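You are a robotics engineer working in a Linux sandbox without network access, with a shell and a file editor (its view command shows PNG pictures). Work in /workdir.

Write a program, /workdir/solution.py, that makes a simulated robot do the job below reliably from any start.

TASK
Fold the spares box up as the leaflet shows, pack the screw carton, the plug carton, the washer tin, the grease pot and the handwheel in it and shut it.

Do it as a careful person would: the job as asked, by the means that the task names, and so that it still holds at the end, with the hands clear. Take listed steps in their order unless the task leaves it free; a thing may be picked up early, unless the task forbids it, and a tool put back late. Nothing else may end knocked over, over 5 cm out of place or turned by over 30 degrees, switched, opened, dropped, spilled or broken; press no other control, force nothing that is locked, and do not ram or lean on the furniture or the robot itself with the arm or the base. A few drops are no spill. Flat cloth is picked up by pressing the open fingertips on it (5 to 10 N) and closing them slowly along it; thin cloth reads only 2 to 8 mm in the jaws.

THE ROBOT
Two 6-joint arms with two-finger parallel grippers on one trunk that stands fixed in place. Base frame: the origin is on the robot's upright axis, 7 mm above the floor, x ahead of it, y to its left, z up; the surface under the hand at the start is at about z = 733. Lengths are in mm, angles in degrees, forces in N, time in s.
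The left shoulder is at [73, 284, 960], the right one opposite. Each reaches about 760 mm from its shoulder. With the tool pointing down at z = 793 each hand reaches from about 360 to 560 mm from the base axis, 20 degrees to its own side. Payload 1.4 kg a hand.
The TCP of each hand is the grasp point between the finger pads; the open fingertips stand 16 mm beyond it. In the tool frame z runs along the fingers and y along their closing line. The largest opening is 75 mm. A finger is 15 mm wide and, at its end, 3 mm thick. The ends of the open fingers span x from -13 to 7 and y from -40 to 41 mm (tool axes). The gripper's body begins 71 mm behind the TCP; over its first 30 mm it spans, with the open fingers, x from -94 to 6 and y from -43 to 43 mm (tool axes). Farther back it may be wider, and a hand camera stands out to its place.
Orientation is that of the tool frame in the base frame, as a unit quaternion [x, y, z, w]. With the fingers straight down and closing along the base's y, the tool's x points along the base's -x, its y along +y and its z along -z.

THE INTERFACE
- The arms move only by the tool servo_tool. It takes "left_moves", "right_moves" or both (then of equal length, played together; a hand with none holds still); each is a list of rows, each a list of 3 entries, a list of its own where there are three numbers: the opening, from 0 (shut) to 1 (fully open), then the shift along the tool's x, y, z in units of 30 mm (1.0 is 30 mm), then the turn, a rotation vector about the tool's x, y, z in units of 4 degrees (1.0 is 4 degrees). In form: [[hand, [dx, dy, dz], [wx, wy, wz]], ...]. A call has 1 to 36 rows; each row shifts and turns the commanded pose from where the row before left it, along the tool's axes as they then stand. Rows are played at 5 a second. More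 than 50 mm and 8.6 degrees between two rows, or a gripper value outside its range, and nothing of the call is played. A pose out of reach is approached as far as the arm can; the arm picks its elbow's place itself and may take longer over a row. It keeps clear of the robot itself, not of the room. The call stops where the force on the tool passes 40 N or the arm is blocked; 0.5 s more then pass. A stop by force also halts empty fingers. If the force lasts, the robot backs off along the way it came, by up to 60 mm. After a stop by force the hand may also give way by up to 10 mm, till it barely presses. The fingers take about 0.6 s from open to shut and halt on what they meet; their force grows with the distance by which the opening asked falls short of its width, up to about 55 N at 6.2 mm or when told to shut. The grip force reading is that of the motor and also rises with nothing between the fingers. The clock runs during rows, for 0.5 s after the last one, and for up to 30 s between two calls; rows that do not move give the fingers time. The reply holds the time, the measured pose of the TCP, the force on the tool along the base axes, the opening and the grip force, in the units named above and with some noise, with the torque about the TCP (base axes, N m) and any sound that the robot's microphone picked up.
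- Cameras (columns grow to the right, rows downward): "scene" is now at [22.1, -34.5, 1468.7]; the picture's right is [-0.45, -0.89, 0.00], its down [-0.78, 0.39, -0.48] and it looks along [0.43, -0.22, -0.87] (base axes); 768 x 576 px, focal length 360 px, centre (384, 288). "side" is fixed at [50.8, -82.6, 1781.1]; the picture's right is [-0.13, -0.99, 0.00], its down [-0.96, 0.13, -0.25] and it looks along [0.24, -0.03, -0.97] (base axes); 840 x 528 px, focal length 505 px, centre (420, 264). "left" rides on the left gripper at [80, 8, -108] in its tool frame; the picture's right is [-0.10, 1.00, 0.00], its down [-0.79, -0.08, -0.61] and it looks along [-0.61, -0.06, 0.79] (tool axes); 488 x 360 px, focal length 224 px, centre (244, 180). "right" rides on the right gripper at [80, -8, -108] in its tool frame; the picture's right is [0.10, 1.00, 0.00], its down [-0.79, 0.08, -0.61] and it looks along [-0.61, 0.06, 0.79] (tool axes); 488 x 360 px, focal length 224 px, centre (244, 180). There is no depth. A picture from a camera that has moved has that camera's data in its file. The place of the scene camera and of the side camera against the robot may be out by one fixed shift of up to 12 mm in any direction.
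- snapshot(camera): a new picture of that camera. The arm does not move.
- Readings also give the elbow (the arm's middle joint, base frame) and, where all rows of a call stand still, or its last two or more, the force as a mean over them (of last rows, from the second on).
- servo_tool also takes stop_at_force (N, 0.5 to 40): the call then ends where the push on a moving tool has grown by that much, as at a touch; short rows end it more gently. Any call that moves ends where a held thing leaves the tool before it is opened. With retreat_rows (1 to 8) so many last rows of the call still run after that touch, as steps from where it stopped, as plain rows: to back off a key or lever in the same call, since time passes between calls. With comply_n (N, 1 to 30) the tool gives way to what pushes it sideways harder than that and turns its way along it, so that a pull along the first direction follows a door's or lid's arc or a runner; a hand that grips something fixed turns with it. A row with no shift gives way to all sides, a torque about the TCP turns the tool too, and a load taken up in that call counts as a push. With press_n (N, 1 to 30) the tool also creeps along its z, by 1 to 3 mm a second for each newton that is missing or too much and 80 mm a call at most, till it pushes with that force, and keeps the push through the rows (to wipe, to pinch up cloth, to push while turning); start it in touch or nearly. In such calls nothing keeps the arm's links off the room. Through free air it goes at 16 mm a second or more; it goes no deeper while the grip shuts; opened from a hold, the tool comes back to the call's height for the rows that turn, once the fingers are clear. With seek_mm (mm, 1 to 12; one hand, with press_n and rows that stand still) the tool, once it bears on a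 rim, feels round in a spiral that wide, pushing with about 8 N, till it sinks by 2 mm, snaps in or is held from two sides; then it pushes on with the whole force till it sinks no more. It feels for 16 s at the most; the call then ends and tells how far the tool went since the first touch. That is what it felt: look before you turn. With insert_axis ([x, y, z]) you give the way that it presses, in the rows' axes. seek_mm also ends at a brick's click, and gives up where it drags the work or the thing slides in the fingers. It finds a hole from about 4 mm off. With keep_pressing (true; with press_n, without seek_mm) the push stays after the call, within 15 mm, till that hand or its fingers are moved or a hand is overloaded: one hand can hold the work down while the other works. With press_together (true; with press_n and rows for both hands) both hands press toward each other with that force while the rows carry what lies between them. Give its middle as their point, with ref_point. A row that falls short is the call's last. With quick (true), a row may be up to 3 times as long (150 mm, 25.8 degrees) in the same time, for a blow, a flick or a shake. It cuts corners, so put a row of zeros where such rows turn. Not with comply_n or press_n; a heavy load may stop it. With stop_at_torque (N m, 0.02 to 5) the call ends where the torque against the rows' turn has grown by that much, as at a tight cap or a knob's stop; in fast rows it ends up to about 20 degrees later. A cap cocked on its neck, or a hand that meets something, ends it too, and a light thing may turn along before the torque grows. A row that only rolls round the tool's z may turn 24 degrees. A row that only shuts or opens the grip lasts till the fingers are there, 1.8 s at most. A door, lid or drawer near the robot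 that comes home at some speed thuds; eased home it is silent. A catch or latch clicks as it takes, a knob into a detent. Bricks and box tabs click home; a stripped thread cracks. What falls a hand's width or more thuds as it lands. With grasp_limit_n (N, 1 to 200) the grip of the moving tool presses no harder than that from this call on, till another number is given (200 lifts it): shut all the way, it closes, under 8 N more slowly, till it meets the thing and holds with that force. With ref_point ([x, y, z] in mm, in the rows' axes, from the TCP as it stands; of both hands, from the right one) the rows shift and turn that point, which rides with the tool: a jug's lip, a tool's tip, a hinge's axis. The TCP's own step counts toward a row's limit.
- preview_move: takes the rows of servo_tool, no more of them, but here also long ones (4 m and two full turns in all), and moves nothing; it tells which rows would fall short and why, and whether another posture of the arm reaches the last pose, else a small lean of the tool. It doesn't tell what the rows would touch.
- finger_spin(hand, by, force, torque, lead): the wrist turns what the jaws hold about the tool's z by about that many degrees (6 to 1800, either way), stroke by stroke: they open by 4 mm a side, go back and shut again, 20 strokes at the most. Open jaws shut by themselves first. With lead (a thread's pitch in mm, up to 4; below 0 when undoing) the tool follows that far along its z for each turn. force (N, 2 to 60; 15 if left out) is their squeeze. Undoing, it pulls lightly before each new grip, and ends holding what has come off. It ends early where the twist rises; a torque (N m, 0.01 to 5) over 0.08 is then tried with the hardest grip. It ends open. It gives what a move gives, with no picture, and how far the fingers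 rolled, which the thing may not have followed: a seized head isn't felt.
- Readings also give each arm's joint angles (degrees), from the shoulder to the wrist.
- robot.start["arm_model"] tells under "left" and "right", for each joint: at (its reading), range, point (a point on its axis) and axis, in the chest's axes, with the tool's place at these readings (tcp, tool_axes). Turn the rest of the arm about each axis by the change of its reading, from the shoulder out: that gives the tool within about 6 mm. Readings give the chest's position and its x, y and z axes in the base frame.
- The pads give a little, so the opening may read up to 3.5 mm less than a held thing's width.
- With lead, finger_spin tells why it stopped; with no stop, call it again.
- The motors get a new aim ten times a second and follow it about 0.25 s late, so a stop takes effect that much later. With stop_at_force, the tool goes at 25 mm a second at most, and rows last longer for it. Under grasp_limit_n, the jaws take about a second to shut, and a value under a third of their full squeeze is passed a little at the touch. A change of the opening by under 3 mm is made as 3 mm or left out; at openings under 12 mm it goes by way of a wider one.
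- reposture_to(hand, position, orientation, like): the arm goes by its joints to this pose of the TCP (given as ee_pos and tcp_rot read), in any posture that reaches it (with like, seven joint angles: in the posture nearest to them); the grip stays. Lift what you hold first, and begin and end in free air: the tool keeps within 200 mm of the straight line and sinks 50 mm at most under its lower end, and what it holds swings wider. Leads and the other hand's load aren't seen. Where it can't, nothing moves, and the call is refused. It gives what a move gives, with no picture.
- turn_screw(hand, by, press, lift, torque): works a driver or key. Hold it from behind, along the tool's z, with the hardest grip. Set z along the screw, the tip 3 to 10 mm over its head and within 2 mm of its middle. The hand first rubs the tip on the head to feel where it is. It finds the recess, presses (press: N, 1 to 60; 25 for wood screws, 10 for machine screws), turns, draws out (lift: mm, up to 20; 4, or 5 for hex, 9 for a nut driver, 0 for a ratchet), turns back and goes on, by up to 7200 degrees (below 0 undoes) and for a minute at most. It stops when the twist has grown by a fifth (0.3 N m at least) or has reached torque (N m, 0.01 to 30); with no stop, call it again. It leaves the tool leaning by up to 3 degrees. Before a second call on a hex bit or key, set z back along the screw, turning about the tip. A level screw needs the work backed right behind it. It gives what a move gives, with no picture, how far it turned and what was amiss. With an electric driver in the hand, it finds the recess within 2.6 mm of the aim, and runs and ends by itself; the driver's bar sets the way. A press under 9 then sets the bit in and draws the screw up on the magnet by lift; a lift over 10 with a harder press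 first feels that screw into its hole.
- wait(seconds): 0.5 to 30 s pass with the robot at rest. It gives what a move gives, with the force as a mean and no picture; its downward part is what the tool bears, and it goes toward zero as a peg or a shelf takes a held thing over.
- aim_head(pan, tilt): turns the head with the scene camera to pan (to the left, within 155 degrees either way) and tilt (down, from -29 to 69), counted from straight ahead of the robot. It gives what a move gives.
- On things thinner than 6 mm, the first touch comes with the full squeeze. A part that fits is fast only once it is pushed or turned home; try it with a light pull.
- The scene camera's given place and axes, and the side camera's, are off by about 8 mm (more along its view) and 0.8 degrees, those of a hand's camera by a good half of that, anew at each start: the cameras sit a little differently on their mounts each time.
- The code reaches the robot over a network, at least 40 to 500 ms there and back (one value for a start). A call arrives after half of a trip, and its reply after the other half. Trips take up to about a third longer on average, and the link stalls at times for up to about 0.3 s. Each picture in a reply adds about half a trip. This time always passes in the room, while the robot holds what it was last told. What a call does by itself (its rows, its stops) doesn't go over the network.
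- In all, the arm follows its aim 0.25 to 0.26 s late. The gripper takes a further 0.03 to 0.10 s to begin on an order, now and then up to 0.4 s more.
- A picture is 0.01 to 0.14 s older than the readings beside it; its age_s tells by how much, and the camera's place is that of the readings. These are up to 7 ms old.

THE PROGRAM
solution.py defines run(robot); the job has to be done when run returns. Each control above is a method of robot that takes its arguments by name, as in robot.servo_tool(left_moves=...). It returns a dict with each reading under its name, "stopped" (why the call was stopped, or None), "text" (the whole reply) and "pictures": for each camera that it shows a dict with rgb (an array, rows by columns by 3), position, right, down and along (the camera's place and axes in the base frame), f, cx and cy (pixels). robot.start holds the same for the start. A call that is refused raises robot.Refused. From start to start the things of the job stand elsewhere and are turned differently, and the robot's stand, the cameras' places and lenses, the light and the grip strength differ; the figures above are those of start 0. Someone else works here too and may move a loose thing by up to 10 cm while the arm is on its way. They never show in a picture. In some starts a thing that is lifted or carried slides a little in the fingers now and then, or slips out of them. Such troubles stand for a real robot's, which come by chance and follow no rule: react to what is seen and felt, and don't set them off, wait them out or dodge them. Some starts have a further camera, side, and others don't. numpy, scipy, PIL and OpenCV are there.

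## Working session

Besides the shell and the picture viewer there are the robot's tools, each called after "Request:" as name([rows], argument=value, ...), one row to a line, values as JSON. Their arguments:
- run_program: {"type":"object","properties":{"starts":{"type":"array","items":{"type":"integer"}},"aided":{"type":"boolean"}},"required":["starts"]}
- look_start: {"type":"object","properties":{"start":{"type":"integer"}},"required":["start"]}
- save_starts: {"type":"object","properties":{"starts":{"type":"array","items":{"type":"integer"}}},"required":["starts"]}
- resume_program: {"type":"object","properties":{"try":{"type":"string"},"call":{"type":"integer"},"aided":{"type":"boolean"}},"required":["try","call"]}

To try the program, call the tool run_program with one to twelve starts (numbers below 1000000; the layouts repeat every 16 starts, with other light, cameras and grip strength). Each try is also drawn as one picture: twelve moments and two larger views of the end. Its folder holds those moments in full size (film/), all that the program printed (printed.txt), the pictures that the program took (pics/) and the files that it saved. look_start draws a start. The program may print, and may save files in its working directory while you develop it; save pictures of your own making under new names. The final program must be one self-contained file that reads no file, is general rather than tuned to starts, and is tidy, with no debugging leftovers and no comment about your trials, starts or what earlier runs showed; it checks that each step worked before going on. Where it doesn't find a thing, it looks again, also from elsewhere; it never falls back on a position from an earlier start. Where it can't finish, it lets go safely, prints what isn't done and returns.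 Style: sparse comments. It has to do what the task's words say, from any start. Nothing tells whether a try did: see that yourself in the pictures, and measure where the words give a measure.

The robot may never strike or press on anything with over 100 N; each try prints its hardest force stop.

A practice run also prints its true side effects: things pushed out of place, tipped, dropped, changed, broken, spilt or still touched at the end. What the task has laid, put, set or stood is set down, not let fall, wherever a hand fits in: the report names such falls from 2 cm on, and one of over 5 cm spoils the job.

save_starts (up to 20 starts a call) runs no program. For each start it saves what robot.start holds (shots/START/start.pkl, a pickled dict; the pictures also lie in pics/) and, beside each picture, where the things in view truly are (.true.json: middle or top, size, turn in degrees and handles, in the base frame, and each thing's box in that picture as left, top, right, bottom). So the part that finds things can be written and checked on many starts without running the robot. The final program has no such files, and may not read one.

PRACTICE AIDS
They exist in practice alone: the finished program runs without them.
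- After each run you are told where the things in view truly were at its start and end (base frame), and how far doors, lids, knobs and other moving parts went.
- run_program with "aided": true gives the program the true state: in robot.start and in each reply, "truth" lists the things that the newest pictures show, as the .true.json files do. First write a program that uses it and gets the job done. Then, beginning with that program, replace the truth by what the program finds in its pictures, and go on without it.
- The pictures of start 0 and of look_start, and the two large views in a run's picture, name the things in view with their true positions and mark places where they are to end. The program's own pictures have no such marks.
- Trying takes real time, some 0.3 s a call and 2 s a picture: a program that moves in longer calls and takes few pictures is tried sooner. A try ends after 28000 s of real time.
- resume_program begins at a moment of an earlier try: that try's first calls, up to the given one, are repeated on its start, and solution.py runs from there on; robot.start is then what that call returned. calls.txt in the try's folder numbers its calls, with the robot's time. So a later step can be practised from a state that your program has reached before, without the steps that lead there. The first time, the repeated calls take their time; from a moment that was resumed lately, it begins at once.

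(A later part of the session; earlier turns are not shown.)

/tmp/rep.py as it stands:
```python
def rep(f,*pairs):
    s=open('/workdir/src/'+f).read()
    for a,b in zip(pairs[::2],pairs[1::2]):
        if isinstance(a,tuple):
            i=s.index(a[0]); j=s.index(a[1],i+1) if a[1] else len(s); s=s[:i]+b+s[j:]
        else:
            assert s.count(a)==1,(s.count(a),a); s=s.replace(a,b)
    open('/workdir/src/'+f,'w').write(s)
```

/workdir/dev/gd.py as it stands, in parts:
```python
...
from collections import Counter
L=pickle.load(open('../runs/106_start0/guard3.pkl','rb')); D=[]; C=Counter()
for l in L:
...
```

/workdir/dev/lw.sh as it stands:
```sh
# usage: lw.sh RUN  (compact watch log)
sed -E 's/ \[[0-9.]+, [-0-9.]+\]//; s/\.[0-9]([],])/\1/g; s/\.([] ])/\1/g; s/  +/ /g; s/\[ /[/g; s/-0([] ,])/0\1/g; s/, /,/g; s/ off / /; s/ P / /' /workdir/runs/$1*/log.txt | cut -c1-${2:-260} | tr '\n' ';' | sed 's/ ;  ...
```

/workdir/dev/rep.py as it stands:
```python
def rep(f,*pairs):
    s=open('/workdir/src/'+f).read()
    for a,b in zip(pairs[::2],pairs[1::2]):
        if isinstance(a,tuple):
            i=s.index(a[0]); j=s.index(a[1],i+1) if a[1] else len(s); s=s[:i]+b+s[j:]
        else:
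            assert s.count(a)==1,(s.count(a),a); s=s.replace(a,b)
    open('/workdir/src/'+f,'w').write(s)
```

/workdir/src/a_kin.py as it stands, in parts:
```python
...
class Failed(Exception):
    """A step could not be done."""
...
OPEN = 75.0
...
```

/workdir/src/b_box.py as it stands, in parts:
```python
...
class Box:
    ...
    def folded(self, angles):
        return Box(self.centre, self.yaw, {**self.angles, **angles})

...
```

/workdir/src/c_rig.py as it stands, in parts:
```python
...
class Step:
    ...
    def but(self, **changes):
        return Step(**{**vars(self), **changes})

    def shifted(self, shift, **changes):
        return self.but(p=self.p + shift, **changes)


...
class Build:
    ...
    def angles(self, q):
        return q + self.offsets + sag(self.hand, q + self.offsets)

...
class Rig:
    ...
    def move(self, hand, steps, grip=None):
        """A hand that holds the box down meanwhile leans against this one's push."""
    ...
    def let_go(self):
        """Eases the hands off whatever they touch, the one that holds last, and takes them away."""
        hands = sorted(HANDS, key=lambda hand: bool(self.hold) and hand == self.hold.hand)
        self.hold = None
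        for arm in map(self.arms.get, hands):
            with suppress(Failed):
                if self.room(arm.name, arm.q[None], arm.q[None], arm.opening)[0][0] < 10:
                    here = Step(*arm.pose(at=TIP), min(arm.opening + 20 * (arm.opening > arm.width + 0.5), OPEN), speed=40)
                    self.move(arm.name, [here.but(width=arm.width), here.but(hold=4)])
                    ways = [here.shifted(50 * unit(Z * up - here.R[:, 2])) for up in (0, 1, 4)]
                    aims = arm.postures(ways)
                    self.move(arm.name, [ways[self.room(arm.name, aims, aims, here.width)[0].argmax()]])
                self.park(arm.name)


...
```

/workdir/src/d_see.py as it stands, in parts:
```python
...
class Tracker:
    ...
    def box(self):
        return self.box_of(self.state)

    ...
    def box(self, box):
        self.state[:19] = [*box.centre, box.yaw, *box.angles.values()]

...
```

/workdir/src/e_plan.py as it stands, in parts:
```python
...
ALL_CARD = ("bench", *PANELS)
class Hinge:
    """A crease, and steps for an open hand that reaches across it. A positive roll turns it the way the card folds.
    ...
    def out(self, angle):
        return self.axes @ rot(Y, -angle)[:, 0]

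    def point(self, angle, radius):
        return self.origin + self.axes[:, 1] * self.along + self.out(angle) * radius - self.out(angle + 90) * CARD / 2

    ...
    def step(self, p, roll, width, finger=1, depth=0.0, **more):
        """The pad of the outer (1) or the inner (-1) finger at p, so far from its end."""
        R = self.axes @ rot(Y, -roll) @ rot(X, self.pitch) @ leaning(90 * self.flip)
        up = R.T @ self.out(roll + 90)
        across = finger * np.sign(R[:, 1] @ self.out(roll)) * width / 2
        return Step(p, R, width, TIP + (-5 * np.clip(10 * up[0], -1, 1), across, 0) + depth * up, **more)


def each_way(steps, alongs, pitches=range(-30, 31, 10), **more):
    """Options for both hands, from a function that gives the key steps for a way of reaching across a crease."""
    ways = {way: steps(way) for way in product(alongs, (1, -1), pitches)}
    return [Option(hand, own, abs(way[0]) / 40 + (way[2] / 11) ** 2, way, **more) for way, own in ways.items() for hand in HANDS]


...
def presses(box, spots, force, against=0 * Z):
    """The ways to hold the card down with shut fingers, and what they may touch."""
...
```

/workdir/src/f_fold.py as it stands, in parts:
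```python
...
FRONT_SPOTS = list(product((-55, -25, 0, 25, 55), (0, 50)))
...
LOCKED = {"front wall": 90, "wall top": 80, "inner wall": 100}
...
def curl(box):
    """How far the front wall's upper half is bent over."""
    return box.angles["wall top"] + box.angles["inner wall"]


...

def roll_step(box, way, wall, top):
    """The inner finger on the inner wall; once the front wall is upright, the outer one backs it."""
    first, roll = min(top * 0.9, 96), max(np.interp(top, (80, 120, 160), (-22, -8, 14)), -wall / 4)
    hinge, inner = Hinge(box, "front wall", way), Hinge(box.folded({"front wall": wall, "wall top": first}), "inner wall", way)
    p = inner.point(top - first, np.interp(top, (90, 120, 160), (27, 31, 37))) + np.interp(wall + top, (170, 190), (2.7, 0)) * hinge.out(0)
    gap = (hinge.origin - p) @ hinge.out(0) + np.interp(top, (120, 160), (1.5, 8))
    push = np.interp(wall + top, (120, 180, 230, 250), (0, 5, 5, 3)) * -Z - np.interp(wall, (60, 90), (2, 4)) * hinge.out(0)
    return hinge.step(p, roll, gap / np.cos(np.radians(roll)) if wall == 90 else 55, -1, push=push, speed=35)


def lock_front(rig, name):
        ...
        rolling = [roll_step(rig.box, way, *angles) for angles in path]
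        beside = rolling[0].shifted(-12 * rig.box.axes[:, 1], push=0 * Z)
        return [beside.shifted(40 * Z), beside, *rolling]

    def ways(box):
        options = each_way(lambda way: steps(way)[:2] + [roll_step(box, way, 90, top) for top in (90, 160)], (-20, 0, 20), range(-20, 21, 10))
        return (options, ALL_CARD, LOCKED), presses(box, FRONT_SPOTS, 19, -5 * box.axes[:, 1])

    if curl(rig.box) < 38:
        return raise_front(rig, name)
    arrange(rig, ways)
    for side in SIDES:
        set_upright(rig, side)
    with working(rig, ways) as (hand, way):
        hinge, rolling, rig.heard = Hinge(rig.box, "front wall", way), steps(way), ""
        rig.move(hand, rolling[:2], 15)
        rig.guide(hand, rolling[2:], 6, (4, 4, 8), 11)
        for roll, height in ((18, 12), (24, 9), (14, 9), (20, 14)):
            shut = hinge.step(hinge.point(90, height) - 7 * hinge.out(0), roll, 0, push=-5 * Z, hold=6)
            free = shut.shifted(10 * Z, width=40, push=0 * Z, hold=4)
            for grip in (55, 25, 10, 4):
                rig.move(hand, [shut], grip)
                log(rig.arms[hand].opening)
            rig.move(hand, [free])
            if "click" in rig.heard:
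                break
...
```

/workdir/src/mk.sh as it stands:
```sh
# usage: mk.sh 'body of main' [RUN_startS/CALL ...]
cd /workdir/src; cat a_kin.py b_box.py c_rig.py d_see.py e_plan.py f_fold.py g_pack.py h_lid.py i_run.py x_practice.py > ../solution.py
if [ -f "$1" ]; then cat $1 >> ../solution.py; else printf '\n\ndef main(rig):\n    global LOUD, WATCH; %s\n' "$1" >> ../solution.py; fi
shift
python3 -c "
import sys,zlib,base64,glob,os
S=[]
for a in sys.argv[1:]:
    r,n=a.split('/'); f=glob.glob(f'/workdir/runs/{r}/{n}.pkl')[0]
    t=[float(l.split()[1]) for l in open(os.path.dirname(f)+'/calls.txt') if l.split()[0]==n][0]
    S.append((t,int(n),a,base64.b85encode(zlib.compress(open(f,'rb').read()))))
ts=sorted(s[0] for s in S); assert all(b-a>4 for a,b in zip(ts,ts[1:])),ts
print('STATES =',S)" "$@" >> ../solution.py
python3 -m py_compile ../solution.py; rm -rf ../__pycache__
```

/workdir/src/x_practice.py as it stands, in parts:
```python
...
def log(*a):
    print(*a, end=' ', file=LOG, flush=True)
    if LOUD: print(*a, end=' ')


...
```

Request:
resume_program(try="140_start14", call=511, aided=true)

```text
start 14: the program ran to its end; ended at 1144 s after 57 calls; force stops 1, the hardest at 49 N; side effects: spares is still touched; spares front is still touched; spares roll is still touched; spares inner is still touched; picture: runs/142_start14/film.png
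truly, at the start (base frame, mm): spares box middle [344.0, 95.0, 737.0], turned 30.0 degrees; screw carton middle [582.0, -260.0, 747.0], turned -131.0 degrees; spares box inside top [344.0, 96.0, 739.0], turned 30.0 degrees; plug carton middle [658.0, 85.0, 747.0], turned 91.0 degrees; washer tin middle [559.0, -90.0, 746.0], turned 14.0 degrees; grease pot middle [501.0, -149.0, 748.0], turned -111.0 degrees; handwheel middle [724.0, -137.0, 748.0], turned 79.0 degrees; spares box back wall middle [287.0, 196.0, 737.0], turned to -0.0 degrees (shut 90.0, open 0.0); spares box left side middle [235.0, 32.0, 737.0], turned to 0.0 degrees (shut 90.0, open 0.0); spares box front wall middle [402.0, -6.0, 737.0], turned to -0.0 degrees (shut 90.0, open 0.0); spares box left back ear middle [178.0, 133.0, 737.0], turned to 0.0 degrees (shut 90.0, open 0.0); spares box right side middle [454.0, 157.0, 737.0], turned to 0.0 degrees (shut 90.0, open 0.0); spares box wall top middle [416.0, -31.0, 737.0], turned to -0.0 degrees (shut 90.0, open 0.0); spares box left front ear middle [293.0, -70.0, 737.0], turned to -0.0 degrees (shut 90.0, open 0.0); spares box right back ear middle [397.0, 257.0, 737.0], turned to 0.0 degrees (shut 90.0, open 0.0); spares box inner wall middle [429.0, -55.0, 737.0], turned to 0.0 degrees (shut 90.0, open 0.0)
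truly, at the end (base frame, mm): spares box middle [325.0, 73.0, 741.0], turned 20.0 degrees; screw carton middle [582.0, -260.0, 747.0], turned -131.0 degrees; spares box inside top [324.0, 74.0, 742.0], turned 20.0 degrees; plug carton middle [658.0, 85.0, 747.0], turned 91.0 degrees; washer tin middle [559.0, -90.0, 746.0], turned 14.0 degrees; grease pot middle [501.0, -149.0, 748.0], turned -111.0 degrees; handwheel middle [724.0, -137.0, 748.0], turned 79.0 degrees; spares box wall top middle [354.0, -9.0, 796.0], turned to 17.1 degrees (shut 90.0, open 0.0); spares box front wall middle [355.0, -12.0, 769.0], turned to 92.2 degrees (shut 90.0, open 0.0); spares box inner wall middle [351.0, -1.0, 823.0], turned to -4.1 degrees (shut 90.0, open 0.0); spares box right front ear middle [424.0, 37.0, 770.0], turned to 132.2 degrees (shut 90.0, open 0.0); spares box right back ear middle [366.0, 183.0, 764.0], turned to 88.6 degrees (shut 90.0, open 0.0); spares box back wall middle [285.0, 182.0, 737.0], turned to 2.1 degrees (shut 90.0, open 0.0); spares box right side middle [422.0, 109.0, 765.0], turned to 85.7 degrees (shut 90.0, open 0.0); spares box left back ear middle [224.0, 132.0, 762.0], turned to 89.0 degrees (shut 90.0, open 0.0); spares box left front ear middle [263.0, -15.0, 768.0], turned to 149.9 degrees (shut 90.0, open 0.0)
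truly, parts that move: spares box back wall turns from 90 (shut) to 0 (open) degrees: -0 at the start, -0 to 2.1 on the way, 2.1 at the end; spares box left side turns from 90 (shut) to 0 (open) degrees: 0 at the start, 0 to 90.9 on the way, 90.2 at the end; spares box front wall turns from 90 (shut) to 0 (open) degrees: -0 at the start, -0 to 92.2 on the way, 92.2 at the end; spares box left back ear turns from 90 (shut) to 0 (open) degrees: 0 at the start, 0 to 89.1 on the way, 89 at the end; spares box right side turns from 90 (shut) to 0 (open) degrees: 0 at the start, 0 to 87.5 on the way, 85.7 at the end; spares box wall top turns from 90 (shut) to 0 (open) degrees: -0 at the start, -0 to 91.2 on the way, 17.1 at the end; spares box left front ear turns from 90 (shut) to 0 (open) degrees: -0 at the start, -0 to 149.9 on the way, 149.9 at the end; spares box right back ear turns from 90 (shut) to 0 (open) degrees: 0 at the start, 0 to 88.8 on the way, 88.6 at the end
[56. 54.] [51. 55.] [-2.  0.] 55 57; [37. 67.] [36. 64.] [-1. -1.] 55 57; [16. 74.] [16. 74.] [-1.  0.] 55 57; [-7. 74.] [-11.  76.] [-2. -1.] 55 57; [-28.  67.] [-30.  63.] [-3. -3.] 55 57; [-30.  58.] [-23.  47.] [-5.  4.] 34 33; [-34.  48.] [-33.  48.] [-6.  3.] 37 36; [-30.  59.] [-39.  64.] [-3.  2.] 34 33; [-34.  48.] [-26.  28.] [-3. -6.] 37 37; [-35.  40.] [-42.  37.] [-1.  3.] 37 37; [-34.  33.] [-34.  34.] [ 0. -2.] 36 37; [-31.  26.] [-28.  24.] [ 0. -2.] 35 34; [-26.  20.] [-25.  21.] [-0. -1.] 33 34; [-21.  14.] [-20.  19.] [-0.  0.] 30 28; [92.2, 17.2, -4.1, 149.2, 131.9, None, 85.7]
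ERR Failed('the arms were stopped: stopped in row 2 (left hand): the force on the tool passed its limit at 49 N (the readings are from after the stop); the commanded pose is now the measured one') ['lock_front:1708', 'move:444', 'play:435']
```

```bash
cd /workdir/dev; python3 - <<'E'
from rep import rep
rep('f_fold.py',('def roll_step','    if curl(rig.box) < 38'),'''def roll_step(box, way, wall, top, radius, backed=True):
    """The inner finger on the inner wall, and perhaps the outer one behind the front wall."""
    first, roll = min(top * 0.9, 96), max(np.interp(top, (80, 120, 160), (-28, -8, 14)), -wall / 3)
    hinge, inner = Hinge(box, "front wall", way), Hinge(box.folded({"front wall": wall, "wall top": first}), "inner wall", way)
    p = inner.point(top - first, radius) + np.interp(wall + top, (170, 190), (2.7, 0)) * hinge.out(0)
    gap = (hinge.origin - p) @ hinge.out(0) + np.interp(top, (120, 160), (1.5, 8))
    push = np.interp(wall + top, (120, 180, 230, 250), (0, 5, 5, 3)) * -Z - np.interp(wall, (40, 90), (2, 4)) * hinge.out(0)
    return hinge.step(p, roll, gap / np.cos(np.radians(roll)) if backed else 45, -1, push=push, speed=35)


def lock_front(rig, name):
    """Rolls the inner wall down over the ears, easing off once so that they spring back, and pinches it till its tabs click home."""
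    def steps(way):
        top = curl(rig.box)
        rising = [roll_step(rig.box, way, *row, False) for row in np.linspace((rig.box.angles["front wall"], top, 7), (90, max(top, 80), 12), 5)]
        rolling = [roll_step(rig.box, way, 90, max(top, angle), radius) for angle, radius in (
            (82, 15), (95, 25), (80, 25), (97, 27), (110, 30), (123, 31), (136, 33), (148, 35), (160, 37))]
        beside = rising[0].shifted(-25 * rig.box.axes[:, 1], push=0 * Z)
        return [beside.shifted(60 * Z), beside, *rising, *rolling]

    def ways(box):
        options = each_way(lambda way: [steps(way)[k] for k in (0, 1, 6, -1)], (-20, 0, 20), range(-20, 21, 10))
        return (options, ALL_CARD, LOCKED), presses(box, FRONT_SPOTS, 19, -5 * box.axes[:, 1])

''','''        for roll, height in ((18, 12)''','''        rig.move(hand, [rolling[-1].but(width=0, hold=5)])
        log('W', rig.arms[hand].opening)
        if not 8 < rig.arms[hand].opening < 32:
            raise Failed("the inner wall is not between the fingers")
        for roll, height in ((18, 12)''')
rep('c_rig.py','min(arm.opening + 20 * (arm.opening > arm.width + 0.5), OPEN)','min(arm.opening + 18, OPEN)')
E
cd ../src; cat > ../exp/e5.py <<'E'
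def main(rig):
    global WATCH
    WATCH=("front wall","wall top","inner wall","left front ear","right front ear")
    lock_front(rig, 'wall top')
E
grep -oE '<wt@[0-9]+' ../runs/133_start{0,1,4,5,7,10,11,15}/log.txt | tr '\n' ' ' | sed 's/..\/runs\///g; s/\/log.txt:<wt@/\//g'; sh mk.sh ../exp/e5.py 140_start14/511
```

```text
133_start0/511 133_start0/563 133_start1/593 133_start1/659 133_start4/629 133_start4/680 133_start4/776 133_start5/495 133_start5/564 133_start5/639 133_start7/515 133_start7/567 133_start10/495 133_start10/549 133_start10/600 133_start11/446 133_start11/498 133_start11/572 133_start11/634 133_start11/725 133_start15/1001 133_start15/1054 133_start15/1124 
```

Request:
resume_program(try="140_start14", call=511, aided=true)

```text
start 14: the program ran to its end; ended at 1159 s after 67 calls; force stops 0; side effects: none; picture: runs/143_start14/film.png
truly, at the start (base frame, mm): spares box middle [344.0, 95.0, 737.0], turned 30.0 degrees; screw carton middle [582.0, -260.0, 747.0], turned -131.0 degrees; spares box inside top [344.0, 96.0, 739.0], turned 30.0 degrees; plug carton middle [658.0, 85.0, 747.0], turned 91.0 degrees; washer tin middle [559.0, -90.0, 746.0], turned 14.0 degrees; grease pot middle [501.0, -149.0, 748.0], turned -111.0 degrees; handwheel middle [724.0, -137.0, 748.0], turned 79.0 degrees; spares box back wall middle [287.0, 196.0, 737.0], turned to -0.0 degrees (shut 90.0, open 0.0); spares box left side middle [235.0, 32.0, 737.0], turned to 0.0 degrees (shut 90.0, open 0.0); spares box front wall middle [402.0, -6.0, 737.0], turned to -0.0 degrees (shut 90.0, open 0.0); spares box left back ear middle [178.0, 133.0, 737.0], turned to 0.0 degrees (shut 90.0, open 0.0); spares box right side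 middle [454.0, 157.0, 737.0], turned to 0.0 degrees (shut 90.0, open 0.0); spares box wall top middle [416.0, -31.0, 737.0], turned to -0.0 degrees (shut 90.0, open 0.0); spares box left front ear middle [293.0, -70.0, 737.0], turned to -0.0 degrees (shut 90.0, open 0.0); spares box right back ear middle [397.0, 257.0, 737.0], turned to 0.0 degrees (shut 90.0, open 0.0); spares box inner wall middle [429.0, -55.0, 737.0], turned to 0.0 degrees (shut 90.0, open 0.0)
truly, at the end (base frame, mm): spares box middle [327.0, 64.0, 737.0], turned 19.0 degrees; screw carton middle [582.0, -260.0, 747.0], turned -131.0 degrees; spares box inside top [326.0, 66.0, 739.0], turned 19.0 degrees; plug carton middle [658.0, 85.0, 747.0], turned 91.0 degrees; washer tin middle [559.0, -90.0, 746.0], turned 14.0 degrees; grease pot middle [501.0, -149.0, 748.0], turned -111.0 degrees; handwheel middle [724.0, -137.0, 748.0], turned 79.0 degrees; spares box back wall middle [290.0, 174.0, 737.0], turned to 0.0 degrees (shut 90.0, open 0.0); spares box left back ear middle [229.0, 124.0, 762.0], turned to 89.1 degrees (shut 90.0, open 0.0); spares box right back ear middle [369.0, 172.0, 762.0], turned to 88.7 degrees (shut 90.0, open 0.0); spares box left side middle [231.0, 31.0, 762.0], turned to 90.3 degrees (shut 90.0, open 0.0); spares box right side middle [424.0, 97.0, 762.0], turned to 88.9 degrees (shut 90.0, open 0.0); spares box lid middle [254.0, 279.0, 737.0], turned to -0.0 degrees (shut 90.0, open 0.0); spares box wall top middle [356.0, -20.0, 787.0], turned to 79.4 degrees (shut 90.0, open 0.0); spares box inner wall middle [354.0, -16.0, 764.0], turned to 99.6 degrees (shut 90.0, open 0.0); spares box front wall middle [357.0, -23.0, 762.0], turned to 89.5 degrees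 (shut 90.0, open 0.0)
truly, parts that move: spares box back wall turns from 90 (shut) to 0 (open) degrees: -0 at the start, -0 to 0.2 on the way, 0 at the end; spares box left side turns from 90 (shut) to 0 (open) degrees: 0 at the start, 0 to 90.9 on the way, 90.3 at the end; spares box front wall turns from 90 (shut) to 0 (open) degrees: -0 at the start, -0 to 90.6 on the way, 89.5 at the end; spares box left back ear turns from 90 (shut) to 0 (open) degrees: 0 at the start, 0 to 89.1 on the way, 89.1 at the end; spares box right side turns from 90 (shut) to 0 (open) degrees: 0 at the start, 0 to 90.2 on the way, 88.9 at the end; spares box wall top turns from 90 (shut) to 0 (open) degrees: -0 at the start, -0 to 98.6 on the way, 79.4 at the end; spares box left front ear turns from 90 (shut) to 0 (open) degrees: -0 at the start, -0 to 91.5 on the way, 89.6 at the end; spares box right back ear turns from 90 (shut) to 0 (open) degrees: 0 at the start, 0 to 88.8 on the way, 88.7 at the end
```

```bash
cd /workdir; sh dev/lw.sh 143
```

```text
plan-18 r (20,1,0) 25,50 plan-4 l (0,-1,-10) plan-9 l (50,1,10) plan-19 r (20,1,0) 25,50;[27,64,2,88,88] [0 -5 0] [0 1 -1];[39,57,1,88,88] [-1 -1 -2] [0 1 2];[53,59,1,88,88] [-1 1 -2] [0 1 1];[66,66,1,88,88] [-1 4 -2] [0 2 -2];[90,77,2,90,94] [-1 -3 1] [0 3 -4];[90,84,5,90,94] [0 -4 3] [0 3 -4];[90,86,5,90,92] [1 -1 -1] [0 2 -4];[88,81,5,89,89] [2 -3 3] [0 2 -3];[90,88,5,90,91] [1 -1 -1] [0 2 -3];[90,95,7,90,91] [0 -1 -4] [0 2 -3];[90,98,15,90,90] [0 0 -5] [0 2 -7];[90,98,31,90,90] [0 -3 -2] [0 2 -9];[90,98,50,90,90] [-1 -3 4] [0 1 -9] [566 STOP stopped in row 2 (right hand): the held thing left the tool; the comma];[90,83,79,89,90] [-1 -4 4] [0 1 -6] W 28.2 15.8 17.0 17.9 [573 click,click] 18.4 DRIFT right [1 -0.5 0.9 -1 0.5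 0] ;
```

```bash
cd /workdir/dev; python3 - <<'E'
from rep import rep
rep('f_fold.py','opening < 32:','opening < 38:')
E
cd ../src; mkdir -p old/r144; cp *.py old/r144; sh mk.sh 'job(rig)'
```

```text
(no output)
```

Request:
run_program(starts=[17,18,19,20,22,23,24,25,26,28,29,30], aided=true)

```text
start 17: the program ran to its end; ended at 2985 s after 1329 calls; force stops 0; side effects: none; picture: runs/144_start17/film.png
truly, at the start (base frame, mm): spares box middle [330.0, 161.0, 736.0], turned 40.0 degrees; screw carton middle [421.0, -96.0, 746.0], turned -42.0 degrees; spares box inside top [329.0, 163.0, 738.0], turned 40.0 degrees; plug carton middle [535.0, -1.0, 746.0], turned 167.0 degrees; washer tin middle [616.0, 30.0, 745.0], turned 161.0 degrees; grease pot middle [578.0, -118.0, 747.0], turned -61.0 degrees; handwheel middle [712.0, -34.0, 747.0], turned -94.0 degrees; spares box left side middle [233.0, 81.0, 736.0], turned to 0.0 degrees (shut 90.0, open 0.0); spares box back wall middle [255.0, 251.0, 736.0], turned to -0.0 degrees (shut 90.0, open 0.0); spares box left front ear middle [308.0, -10.0, 736.0], turned to -0.0 degrees (shut 90.0, open 0.0); spares box left back ear middle [159.0, 170.0, 736.0], turned to 0.0 degrees (shut 90.0, open 0.0); spares box front wall middle [404.0, 72.0, 736.0], turned to -0.0 degrees (shut 90.0, open 0.0); spares box right side middle [427.0, 242.0, 736.0], turned to 0.0 degrees (shut 90.0, open 0.0); spares box wall top middle [422.0, 51.0, 736.0], turned to -0.0 degrees (shut 90.0, open 0.0); leaflet middle [451.0, 390.0, 882.0], turned -50.0 degrees; spares box right back ear middle [352.0, 331.0, 736.0], turned to 0.0 degrees (shut 90.0, open 0.0)
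truly, at the end (base frame, mm): spares box middle [463.0, -106.0, 736.0], turned 42.0 degrees; screw carton middle [445.0, -146.0, 749.0], turned -109.0 degrees; spares box inside top [461.0, -105.0, 738.0], turned 42.0 degrees; plug carton middle [510.0, -102.0, 749.0], turned -166.0 degrees; washer tin middle [421.0, -67.0, 748.0], turned -147.0 degrees; grease pot middle [472.0, -43.0, 750.0], turned 13.0 degrees; handwheel middle [393.0, -111.0, 750.0], turned 10.0 degrees; leaflet middle [453.0, 393.0, 882.0], turned -49.0 degrees; spares box left side middle [387.0, -174.0, 761.0], turned to 89.5 degrees (shut 90.0, open 0.0); spares box left lid wing middle [389.0, -167.0, 764.0], turned to 95.6 degrees (shut 90.0, open 0.0); spares box left front ear middle [468.0, -220.0, 761.0], turned to 89.6 degrees (shut 90.0, open 0.0); spares box left back ear middle [348.0, -90.0, 761.0], turned to 89.4 degrees (shut 90.0, open 0.0); spares box lid middle [458.0, -101.0, 783.0], turned to 93.8 degrees (shut 90.0, open 0.0); spares box wall top middle [522.0, -171.0, 786.0], turned to 79.6 degrees (shut 90.0, open 0.0); spares box lid flap middle [516.0, -165.0, 761.0], turned to 86.0 degrees (shut 90.0, open 0.0); spares box inner wall middle [520.0, -169.0, 763.0], turned to 99.4 degrees (shut 90.0, open 0.0)
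truly, parts that move: spares box left side turns from 90 (shut) to 0 (open) degrees: 0 at the start, 0 to 156.7 on the way, 89.5 at the end; spares box back wall turns from 90 (shut) to 0 (open) degrees: -0 at the start, -1.7 to 90.5 on the way, 87.5 at the end; spares box left front ear turns from 90 (shut) to 0 (open) degrees: -0 at the start, -60.5 to 158.7 on the way, 89.6 at the end; spares box left back ear turns from 90 (shut) to 0 (open) degrees: 0 at the start, -64.7 to 159.4 on the way, 89.4 at the end; spares box front wall turns from 90 (shut) to 0 (open) degrees: -0 at the start, -1.2 to 90.6 on the way, 89.5 at the end; spares box right side turns from 90 (shut) to 0 (open) degrees: 0 at the start, 0 to 159.1 on the way, 89.6 at the end; spares box wall top turns from 90 (shut) to 0 (open) degrees: -0 at the start, -0.1 to 98.3 on the way, 79.6 at the end; spares box right back ear turns from 90 (shut) to 0 (open) degrees: 0 at the start, -70.6 to 164.1 on the way, 89.4 at the end
solution.py:1010: RuntimeWarning: invalid value encountered in divide
  found.append((*plan.best(weight * slid(own, shape / shape.sum() - ring / ring.sum())), yaw))

start 18: the program ran to its end; ended at 2502 s after 1249 calls; force stops 0; side effects: none; picture: runs/144_start18/film.png
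truly, at the start (base frame, mm): spares box middle [375.0, 175.0, 734.0], turned 39.0 degrees; screw carton middle [400.0, -128.0, 743.0], turned -59.0 degrees; spares box inside top [374.0, 177.0, 735.0], turned 39.0 degrees; plug carton middle [415.0, -243.0, 743.0], turned -9.0 degrees; washer tin middle [536.0, -205.0, 742.0], turned -29.0 degrees; grease pot middle [314.0, -75.0, 744.0], turned 80.0 degrees; handwheel middle [556.0, -113.0, 744.0], turned 84.0 degrees; spares box left side middle [278.0, 95.0, 734.0], turned to 0.0 degrees (shut 90.0, open 0.0); spares box left back ear middle [204.0, 185.0, 734.0], turned to 0.0 degrees (shut 90.0, open 0.0); spares box left front ear middle [352.0, 4.0, 734.0], turned to -0.0 degrees (shut 90.0, open 0.0); spares box back wall middle [302.0, 265.0, 734.0], turned to -0.0 degrees (shut 90.0, open 0.0); spares box front wall middle [449.0, 85.0, 734.0], turned to -0.0 degrees (shut 90.0, open 0.0); spares box wall top middle [467.0, 64.0, 734.0], turned to -0.0 degrees (shut 90.0, open 0.0); spares box inner wall middle [484.0, 42.0, 734.0], turned to -0.0 degrees (shut 90.0, open 0.0); spares box right side middle [473.0, 255.0, 734.0], turned to 0.0 degrees (shut 90.0, open 0.0); spares box left lid wing middle [139.0, 280.0, 734.0], turned to 0.0 degrees (shut 90.0, open 0.0)
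truly, at the end (base frame, mm): spares box middle [484.0, -88.0, 734.0], turned 18.0 degrees; screw carton middle [530.0, -104.0, 746.0], turned 18.0 degrees; spares box inside top [484.0, -87.0, 735.0], turned 18.0 degrees; plug carton middle [454.0, -131.0, 746.0], turned 19.0 degrees; grease pot middle [461.0, -29.0, 747.0], turned 99.0 degrees; handwheel middle [417.0, -65.0, 747.0], turned -167.0 degrees; spares box left front ear middle [445.0, -195.0, 757.0], turned to 89.6 degrees (shut 90.0, open 0.0); spares box left side middle [389.0, -120.0, 758.0], turned to 91.5 degrees (shut 90.0, open 0.0); spares box left lid wing middle [392.0, -114.0, 760.0], turned to 93.0 degrees (shut 90.0, open 0.0); spares box wall top middle [513.0, -172.0, 783.0], turned to 81.3 degrees (shut 90.0, open 0.0); spares box front wall middle [514.0, -175.0, 758.0], turned to 89.5 degrees (shut 90.0, open 0.0); spares box inner wall middle [511.0, -169.0, 760.0], turned to 97.8 degrees (shut 90.0, open 0.0); spares box lid flap middle [510.0, -164.0, 756.0], turned to 85.2 degrees (shut 90.0, open 0.0); spares box lid middle [482.0, -81.0, 779.0], turned to 94.6 degrees (shut 90.0, open 0.0); spares box left back ear middle [387.0, -28.0, 757.0], turned to 89.5 degrees (shut 90.0, open 0.0); leaflet middle [638.0, 194.0, 879.0], turned -85.0 degrees
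truly, parts that move: spares box left side turns from 90 (shut) to 0 (open) degrees: 0 at the start, 0 to 151.7 on the way, 91.5 at the end; spares box left back ear turns from 90 (shut) to 0 (open) degrees: 0 at the start, -32.2 to 160.4 on the way, 89.5 at the end; spares box left front ear turns from 90 (shut) to 0 (open) degrees: -0 at the start, -45.1 to 157.1 on the way, 89.6 at the end; spares box back wall turns from 90 (shut) to 0 (open) degrees: -0 at the start, -0.7 to 90.5 on the way, 87.6 at the end; spares box front wall turns from 90 (shut) to 0 (open) degrees: -0 at the start, -5.3 to 90.5 on the way, 89.5 at the end; spares box wall top turns from 90 (shut) to 0 (open) degrees: -0 at the start, -0.7 to 98.5 on the way, 81.3 at the end; spares box inner wall turns from 90 (shut) to 0 (open) degrees: -0 at the start, -0.1 to 109.1 on the way, 97.8 at the end; spares box right side turns from 90 (shut) to 0 (open) degrees: 0 at the start, 0 to 144.4 on the way, 90.5 at the end

start 19: the program ran to its end; ended at 2600 s after 1119 calls; force stops 0; side effects: none; picture: runs/144_start19/film.png
truly, at the start (base frame, mm): spares box middle [340.0, 200.0, 736.0], turned 67.0 degrees; screw carton middle [456.0, -81.0, 745.0], turned 53.0 degrees; spares box inside top [338.0, 200.0, 737.0], turned 67.0 degrees; plug carton middle [572.0, -178.0, 745.0], turned 119.0 degrees; washer tin middle [692.0, -66.0, 744.0], turned -22.0 degrees; grease pot middle [578.0, -76.0, 746.0], turned 117.0 degrees; handwheel middle [598.0, 23.0, 746.0], turned 178.0 degrees; spares box back wall middle [233.0, 246.0, 736.0], turned to -0.0 degrees (shut 90.0, open 0.0); spares box right side middle [390.0, 316.0, 736.0], turned to 0.0 degrees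 (shut 90.0, open 0.0); spares box front wall middle [446.0, 154.0, 736.0], turned to -0.0 degrees (shut 90.0, open 0.0); spares box left side middle [290.0, 84.0, 736.0], turned to 0.0 degrees (shut 90.0, open 0.0); spares box left front ear middle [397.0, 38.0, 736.0], turned to -0.0 degrees (shut 90.0, open 0.0); spares box wall top middle [472.0, 143.0, 736.0], turned to -0.0 degrees (shut 90.0, open 0.0); spares box right back ear middle [283.0, 361.0, 736.0], turned to 0.0 degrees (shut 90.0, open 0.0); leaflet middle [484.0, 420.0, 882.0], turned -51.0 degrees; spares box right front ear middle [497.0, 269.0, 736.0], turned to -0.0 degrees (shut 90.0, open 0.0)
truly, at the end (base frame, mm): spares box middle [488.0, -99.0, 736.0], turned 36.0 degrees; screw carton middle [466.0, -146.0, 748.0], turned 35.0 degrees; spares box inside top [487.0, -98.0, 737.0], turned 36.0 degrees; plug carton middle [528.0, -98.0, 748.0], turned -172.0 degrees; washer tin middle [448.0, -48.0, 747.0], turned -46.0 degrees; grease pot middle [498.0, -36.0, 750.0], turned 153.0 degrees; handwheel middle [413.0, -100.0, 749.0], turned 57.0 degrees; leaflet middle [484.0, 420.0, 882.0], turned -51.0 degrees; spares box left side middle [406.0, -158.0, 761.0], turned to 89.6 degrees (shut 90.0, open 0.0); spares box left lid wing middle [407.0, -152.0, 762.0], turned to 90.1 degrees (shut 90.0, open 0.0); spares box left front ear middle [481.0, -213.0, 761.0], turned to 89.6 degrees (shut 90.0, open 0.0); spares box left back ear middle [376.0, -71.0, 761.0], turned to 89.4 degrees (shut 90.0, open 0.0); spares box wall top middle [540.0, -171.0, 786.0], turned to 80.4 degrees (shut 90.0, open 0.0); spares box lid middle [484.0, -94.0, 782.0], turned to 94.6 degrees (shut 90.0, open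 0.0); spares box inner wall middle [538.0, -168.0, 762.0], turned to 98.6 degrees (shut 90.0, open 0.0); spares box lid flap middle [535.0, -164.0, 758.0], turned to 85.1 degrees (shut 90.0, open 0.0)
truly, parts that move: spares box back wall turns from 90 (shut) to 0 (open) degrees: -0 at the start, -0.5 to 90.5 on the way, 87.6 at the end; spares box right side turns from 90 (shut) to 0 (open) degrees: 0 at the start, 0 to 160.6 on the way, 90.3 at the end; spares box front wall turns from 90 (shut) to 0 (open) degrees: -0 at the start, -3.5 to 90.6 on the way, 89.5 at the end; spares box left side turns from 90 (shut) to 0 (open) degrees: 0 at the start, 0 to 159 on the way, 89.6 at the end; spares box left front ear turns from 90 (shut) to 0 (open) degrees: -0 at the start, -71.9 to 158 on the way, 89.6 at the end; spares box wall top turns from 90 (shut) to 0 (open) degrees: -0 at the start, -0.1 to 98.4 on the way, 80.4 at the end; spares box right back ear turns from 90 (shut) to 0 (open) degrees: 0 at the start, -77 to 161.2 on the way, 89.5 at the end; spares box right front ear turns from 90 (shut) to 0 (open) degrees: -0 at the start, -77.1 to 151 on the way, 89.6 at the end

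start 20: the program ran to its end; ended at 2213 s after 1098 calls; force stops 0; side effects: none; picture: runs/144_start20/film.png
truly, at the start (base frame, mm): spares box middle [277.0, 113.0, 737.0], turned 50.0 degrees; screw carton middle [582.0, 98.0, 746.0], turned -172.0 degrees; spares box inside top [276.0, 115.0, 738.0], turned 50.0 degrees; plug carton middle [528.0, -80.0, 746.0], turned 152.0 degrees; washer tin middle [643.0, -9.0, 745.0], turned -101.0 degrees; grease pot middle [614.0, -111.0, 747.0], turned -165.0 degrees; handwheel middle [527.0, -187.0, 747.0], turned -127.0 degrees; leaflet middle [423.0, 368.0, 883.0], turned -41.0 degrees; spares box right side middle [358.0, 210.0, 737.0], turned to 0.0 degrees (shut 90.0, open 0.0); spares box right back ear middle [269.0, 284.0, 737.0], turned to 0.0 degrees (shut 90.0, open 0.0); spares box right front ear middle [448.0, 135.0, 737.0], turned to -0.0 degrees (shut 90.0, open 0.0); spares box left front ear middle [287.0, -59.0, 737.0], turned to -0.0 degrees (shut 90.0, open 0.0); spares box back wall middle [188.0, 188.0, 737.0], turned to -0.0 degrees (shut 90.0, open 0.0); spares box front wall middle [367.0, 39.0, 737.0], turned to -0.0 degrees (shut 90.0, open 0.0); spares box inner wall middle [409.0, 4.0, 737.0], turned to 0.0 degrees (shut 90.0, open 0.0); spares box wall top middle [388.0, 21.0, 737.0], turned to -0.0 degrees (shut 90.0, open 0.0)
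truly, at the end (base frame, mm): leaflet middle [423.0, 368.0, 883.0], turned -41.0 degrees; spares box right side middle [486.0, 97.0, 762.0], turned to 90.3 degrees (shut 90.0, open 0.0); spares box right lid wing middle [485.0, 91.0, 763.0], turned to 88.1 degrees (shut 90.0, open 0.0); spares box back wall middle [498.0, -40.0, 762.0], turned to 87.6 degrees (shut 90.0, open 0.0)
truly, parts that move: spares box right side turns from 90 (shut) to 0 (open) degrees: 0 at the start, 0 to 150.3 on the way, 90.3 at the end; spares box right back ear turns from 90 (shut) to 0 (open) degrees: 0 at the start, -41.4 to 161.8 on the way, 89.5 at the end; spares box right front ear turns from 90 (shut) to 0 (open) degrees: -0 at the start, -40.4 to 152.6 on the way, 89.6 at the end; spares box left front ear turns from 90 (shut) to 0 (open) degrees: -0 at the start, -38.6 to 151.3 on the way, 89.6 at the end; spares box back wall turns from 90 (shut) to 0 (open) degrees: -0 at the start, -0.6 to 90.5 on the way, 87.6 at the end; spares box front wall turns from 90 (shut) to 0 (open) degrees: -0 at the start, -1.8 to 90.5 on the way, 89.5 at the end; spares box inner wall turns from 90 (shut) to 0 (open) degrees: 0 at the start, 0 to 110.3 on the way, 99.5 at the end; spares box wall top turns from 90 (shut) to 0 (open) degrees: -0 at the start, -0.1 to 98.4 on the way, 79.5 at the end

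start 22: the program ran to its end; ended at 2558 s after 1206 calls; force stops 0; side effects: none; picture: runs/144_start22/film.png
truly, at the start (base frame, mm): spares box middle [335.0, 76.0, 749.0], turned 51.0 degrees; screw carton middle [470.0, -177.0, 759.0], turned 123.0 degrees; spares box inside top [333.0, 77.0, 751.0], turned 51.0 degrees; plug carton middle [526.0, -247.0, 759.0], turned 160.0 degrees; washer tin middle [609.0, -49.0, 758.0], turned 41.0 degrees; grease pot middle [671.0, -262.0, 760.0], turned 34.0 degrees; handwheel middle [718.0, -99.0, 760.0], turned 64.0 degrees; spares box left side middle [255.0, -22.0, 749.0], turned to 0.0 degrees (shut 90.0, open 0.0); spares box back wall middle [245.0, 149.0, 749.0], turned to -0.0 degrees (shut 90.0, open 0.0); spares box left back ear middle [165.0, 51.0, 749.0], turned to 0.0 degrees (shut 90.0, open 0.0); spares box left front ear middle [346.0, -96.0, 749.0], turned to -0.0 degrees (shut 90.0, open 0.0); spares box front wall middle [425.0, 2.0, 749.0], turned to -0.0 degrees (shut 90.0, open 0.0); spares box right side middle [414.0, 174.0, 749.0], turned to 0.0 degrees (shut 90.0, open 0.0); spares box lid middle [159.0, 219.0, 749.0], turned to 0.0 degrees (shut 90.0, open 0.0); spares box right back ear middle [325.0, 246.0, 749.0], turned to 0.0 degrees (shut 90.0, open 0.0); spares box wall top middle [447.0, -15.0, 749.0], turned to -0.0 degrees (shut 90.0, open 0.0)
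truly, at the end (base frame, mm): spares box middle [492.0, -149.0, 749.0], turned 51.0 degrees; screw carton middle [536.0, -128.0, 762.0], turned -156.0 degrees; spares box inside top [491.0, -148.0, 751.0], turned 51.0 degrees; plug carton middle [488.0, -198.0, 762.0], turned -128.0 degrees; washer tin middle [491.0, -73.0, 761.0], turned 95.0 degrees; grease pot middle [446.0, -111.0, 763.0], turned 56.0 degrees; handwheel middle [434.0, -167.0, 763.0], turned 84.0 degrees; leaflet middle [494.0, 293.0, 895.0], turned -45.0 degrees; spares box left side middle [428.0, -228.0, 774.0], turned to 89.6 degrees (shut 90.0, open 0.0); spares box left lid wing middle [429.0, -220.0, 776.0], turned to 93.9 degrees (shut 90.0, open 0.0); spares box left back ear middle [377.0, -150.0, 774.0], turned to 89.4 degrees (shut 90.0, open 0.0); spares box left front ear middle [516.0, -261.0, 774.0], turned to 89.6 degrees (shut 90.0, open 0.0); spares box lid middle [487.0, -144.0, 795.0], turned to 94.6 degrees (shut 90.0, open 0.0); spares box back wall middle [420.0, -90.0, 774.0], turned to 87.6 degrees (shut 90.0, open 0.0); spares box wall top middle [561.0, -204.0, 799.0], turned to 79.7 degrees (shut 90.0, open 0.0); spares box inner wall middle [558.0, -202.0, 775.0], turned to 99.4 degrees (shut 90.0, open 0.0)
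truly, parts that move: spares box left side turns from 90 (shut) to 0 (open) degrees: 0 at the start, 0 to 145.4 on the way, 89.6 at the end; spares box back wall turns from 90 (shut) to 0 (open) degrees: -0 at the start, -0.5 to 90.5 on the way, 87.6 at the end; spares box left back ear turns from 90 (shut) to 0 (open) degrees: 0 at the start, -11.3 to 158.1 on the way, 89.4 at the end; spares box left front ear turns from 90 (shut) to 0 (open) degrees: -0 at the start, -20.9 to 156.6 on the way, 89.6 at the end; spares box front wall turns from 90 (shut) to 0 (open) degrees: -0 at the start, -2.9 to 90.5 on the way, 89.5 at the end; spares box right side turns from 90 (shut) to 0 (open) degrees: 0 at the start, 0 to 159 on the way, 90 at the end; spares box lid turns from 90 (shut) to 0 (open) degrees: 0 at the start, -0.6 to 94.6 on the way, 94.6 at the end; spares box right back ear turns from 90 (shut) to 0 (open) degrees: 0 at the start, -70 to 159.3 on the way, 89.4 at the end

start 23: the program ran to its end; ended at 1506 s after 744 calls; force stops 1, the hardest at 61 N; side effects: pk plugs was dropped, not set down; plug carton was let fall 6 cm into its place; picture: runs/144_start23/film.png
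truly, at the start (base frame, mm): spares box middle [331.0, 212.0, 748.0], turned 42.0 degrees; screw carton middle [481.0, -110.0, 757.0], turned 104.0 degrees; spares box inside top [330.0, 214.0, 749.0], turned 42.0 degrees; plug carton middle [554.0, -15.0, 757.0], turned 109.0 degrees; washer tin middle [599.0, 65.0, 756.0], turned 40.0 degrees; grease pot middle [653.0, -22.0, 758.0], turned -37.0 degrees; handwheel middle [611.0, -132.0, 758.0], turned 81.0 degrees; spares box back wall middle [253.0, 298.0, 748.0], turned to -0.0 degrees (shut 90.0, open 0.0); spares box right side middle [425.0, 297.0, 748.0], turned to 0.0 degrees (shut 90.0, open 0.0); leaflet middle [433.0, 435.0, 893.0], turned -44.0 degrees; spares box left front ear middle [317.0, 41.0, 748.0], turned to -0.0 degrees (shut 90.0, open 0.0); spares box front wall middle [410.0, 126.0, 748.0], turned to -0.0 degrees (shut 90.0, open 0.0); spares box left side middle [238.0, 127.0, 748.0], turned to 0.0 degrees (shut 90.0, open 0.0); spares box right back ear middle [346.0, 383.0, 748.0], turned to 0.0 degrees (shut 90.0, open 0.0); spares box wall top middle [429.0, 106.0, 748.0], turned to -0.0 degrees (shut 90.0, open 0.0); spares box left back ear middle [160.0, 213.0, 748.0], turned to 0.0 degrees (shut 90.0, open 0.0)
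truly, at the end (base frame, mm): spares box middle [428.0, 127.0, 761.0], turned 98.0 degrees; screw carton middle [481.0, -110.0, 757.0], turned 104.0 degrees; spares box inside top [426.0, 127.0, 763.0], turned 98.0 degrees; plug carton middle [413.0, 25.0, 757.0], turned -23.0 degrees; washer tin middle [599.0, 65.0, 756.0], turned 39.0 degrees; grease pot middle [653.0, -22.0, 758.0], turned -37.0 degrees; handwheel middle [611.0, -132.0, 758.0], turned 81.0 degrees; spares box right back ear middle [301.0, 228.0, 773.0], turned to -29.3 degrees (shut 90.0, open 0.0); leaflet middle [434.0, 436.0, 893.0], turned -43.0 degrees; spares box right lid wing middle [184.0, 212.0, 750.0], turned to 2.0 degrees (shut 90.0, open 0.0); spares box right side middle [414.0, 229.0, 774.0], turned to 92.0 degrees (shut 90.0, open 0.0); spares box back wall middle [312.0, 112.0, 762.0], turned to -0.0 degrees (shut 90.0, open 0.0); spares box lid middle [202.0, 98.0, 764.0], turned to 1.0 degrees (shut 90.0, open 0.0); spares box right front ear middle [510.0, 213.0, 776.0], turned to 80.9 degrees (shut 90.0, open 0.0); spares box left back ear middle [331.0, 35.0, 796.0], turned to 44.3 degrees (shut 90.0, open 0.0); spares box lid flap middle [97.0, 84.0, 766.0], turned to 0.7 degrees (shut 90.0, open 0.0)
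truly, parts that move: spares box back wall turns from 90 (shut) to 0 (open) degrees: -0 at the start, -1.9 to 12.1 on the way, -0 at the end; spares box right side turns from 90 (shut) to 0 (open) degrees: 0 at the start, 0 to 160.1 on the way, 92 at the end; spares box left front ear turns from 90 (shut) to 0 (open) degrees: -0 at the start, -60.9 to 158.4 on the way, 88 at the end; spares box front wall turns from 90 (shut) to 0 (open) degrees: -0 at the start, -2.4 to 4.1 on the way, -0.5 at the end; spares box left side turns from 90 (shut) to 0 (open) degrees: 0 at the start, 0 to 156.5 on the way, 89.3 at the end; spares box right back ear turns from 90 (shut) to 0 (open) degrees: 0 at the start, -75.1 to 0 on the way, -29.3 at the end; spares box wall top turns from 90 (shut) to 0 (open) degrees: -0 at the start, -0.2 to 1.2 on the way, 0.4 at the end; spares box left back ear turns from 90 (shut) to 0 (open) degrees: 0 at the start, -64.1 to 86 on the way, 44.3 at the end
ERR Failed('the left back ear could not be folded: the finger slipped off the card') ['job:2186', 'fold:1759']

start 24: the program did not end by itself; ended at 1034 s after 485 calls; force stops 0; side effects: none; picture: runs/144_start24/film.png
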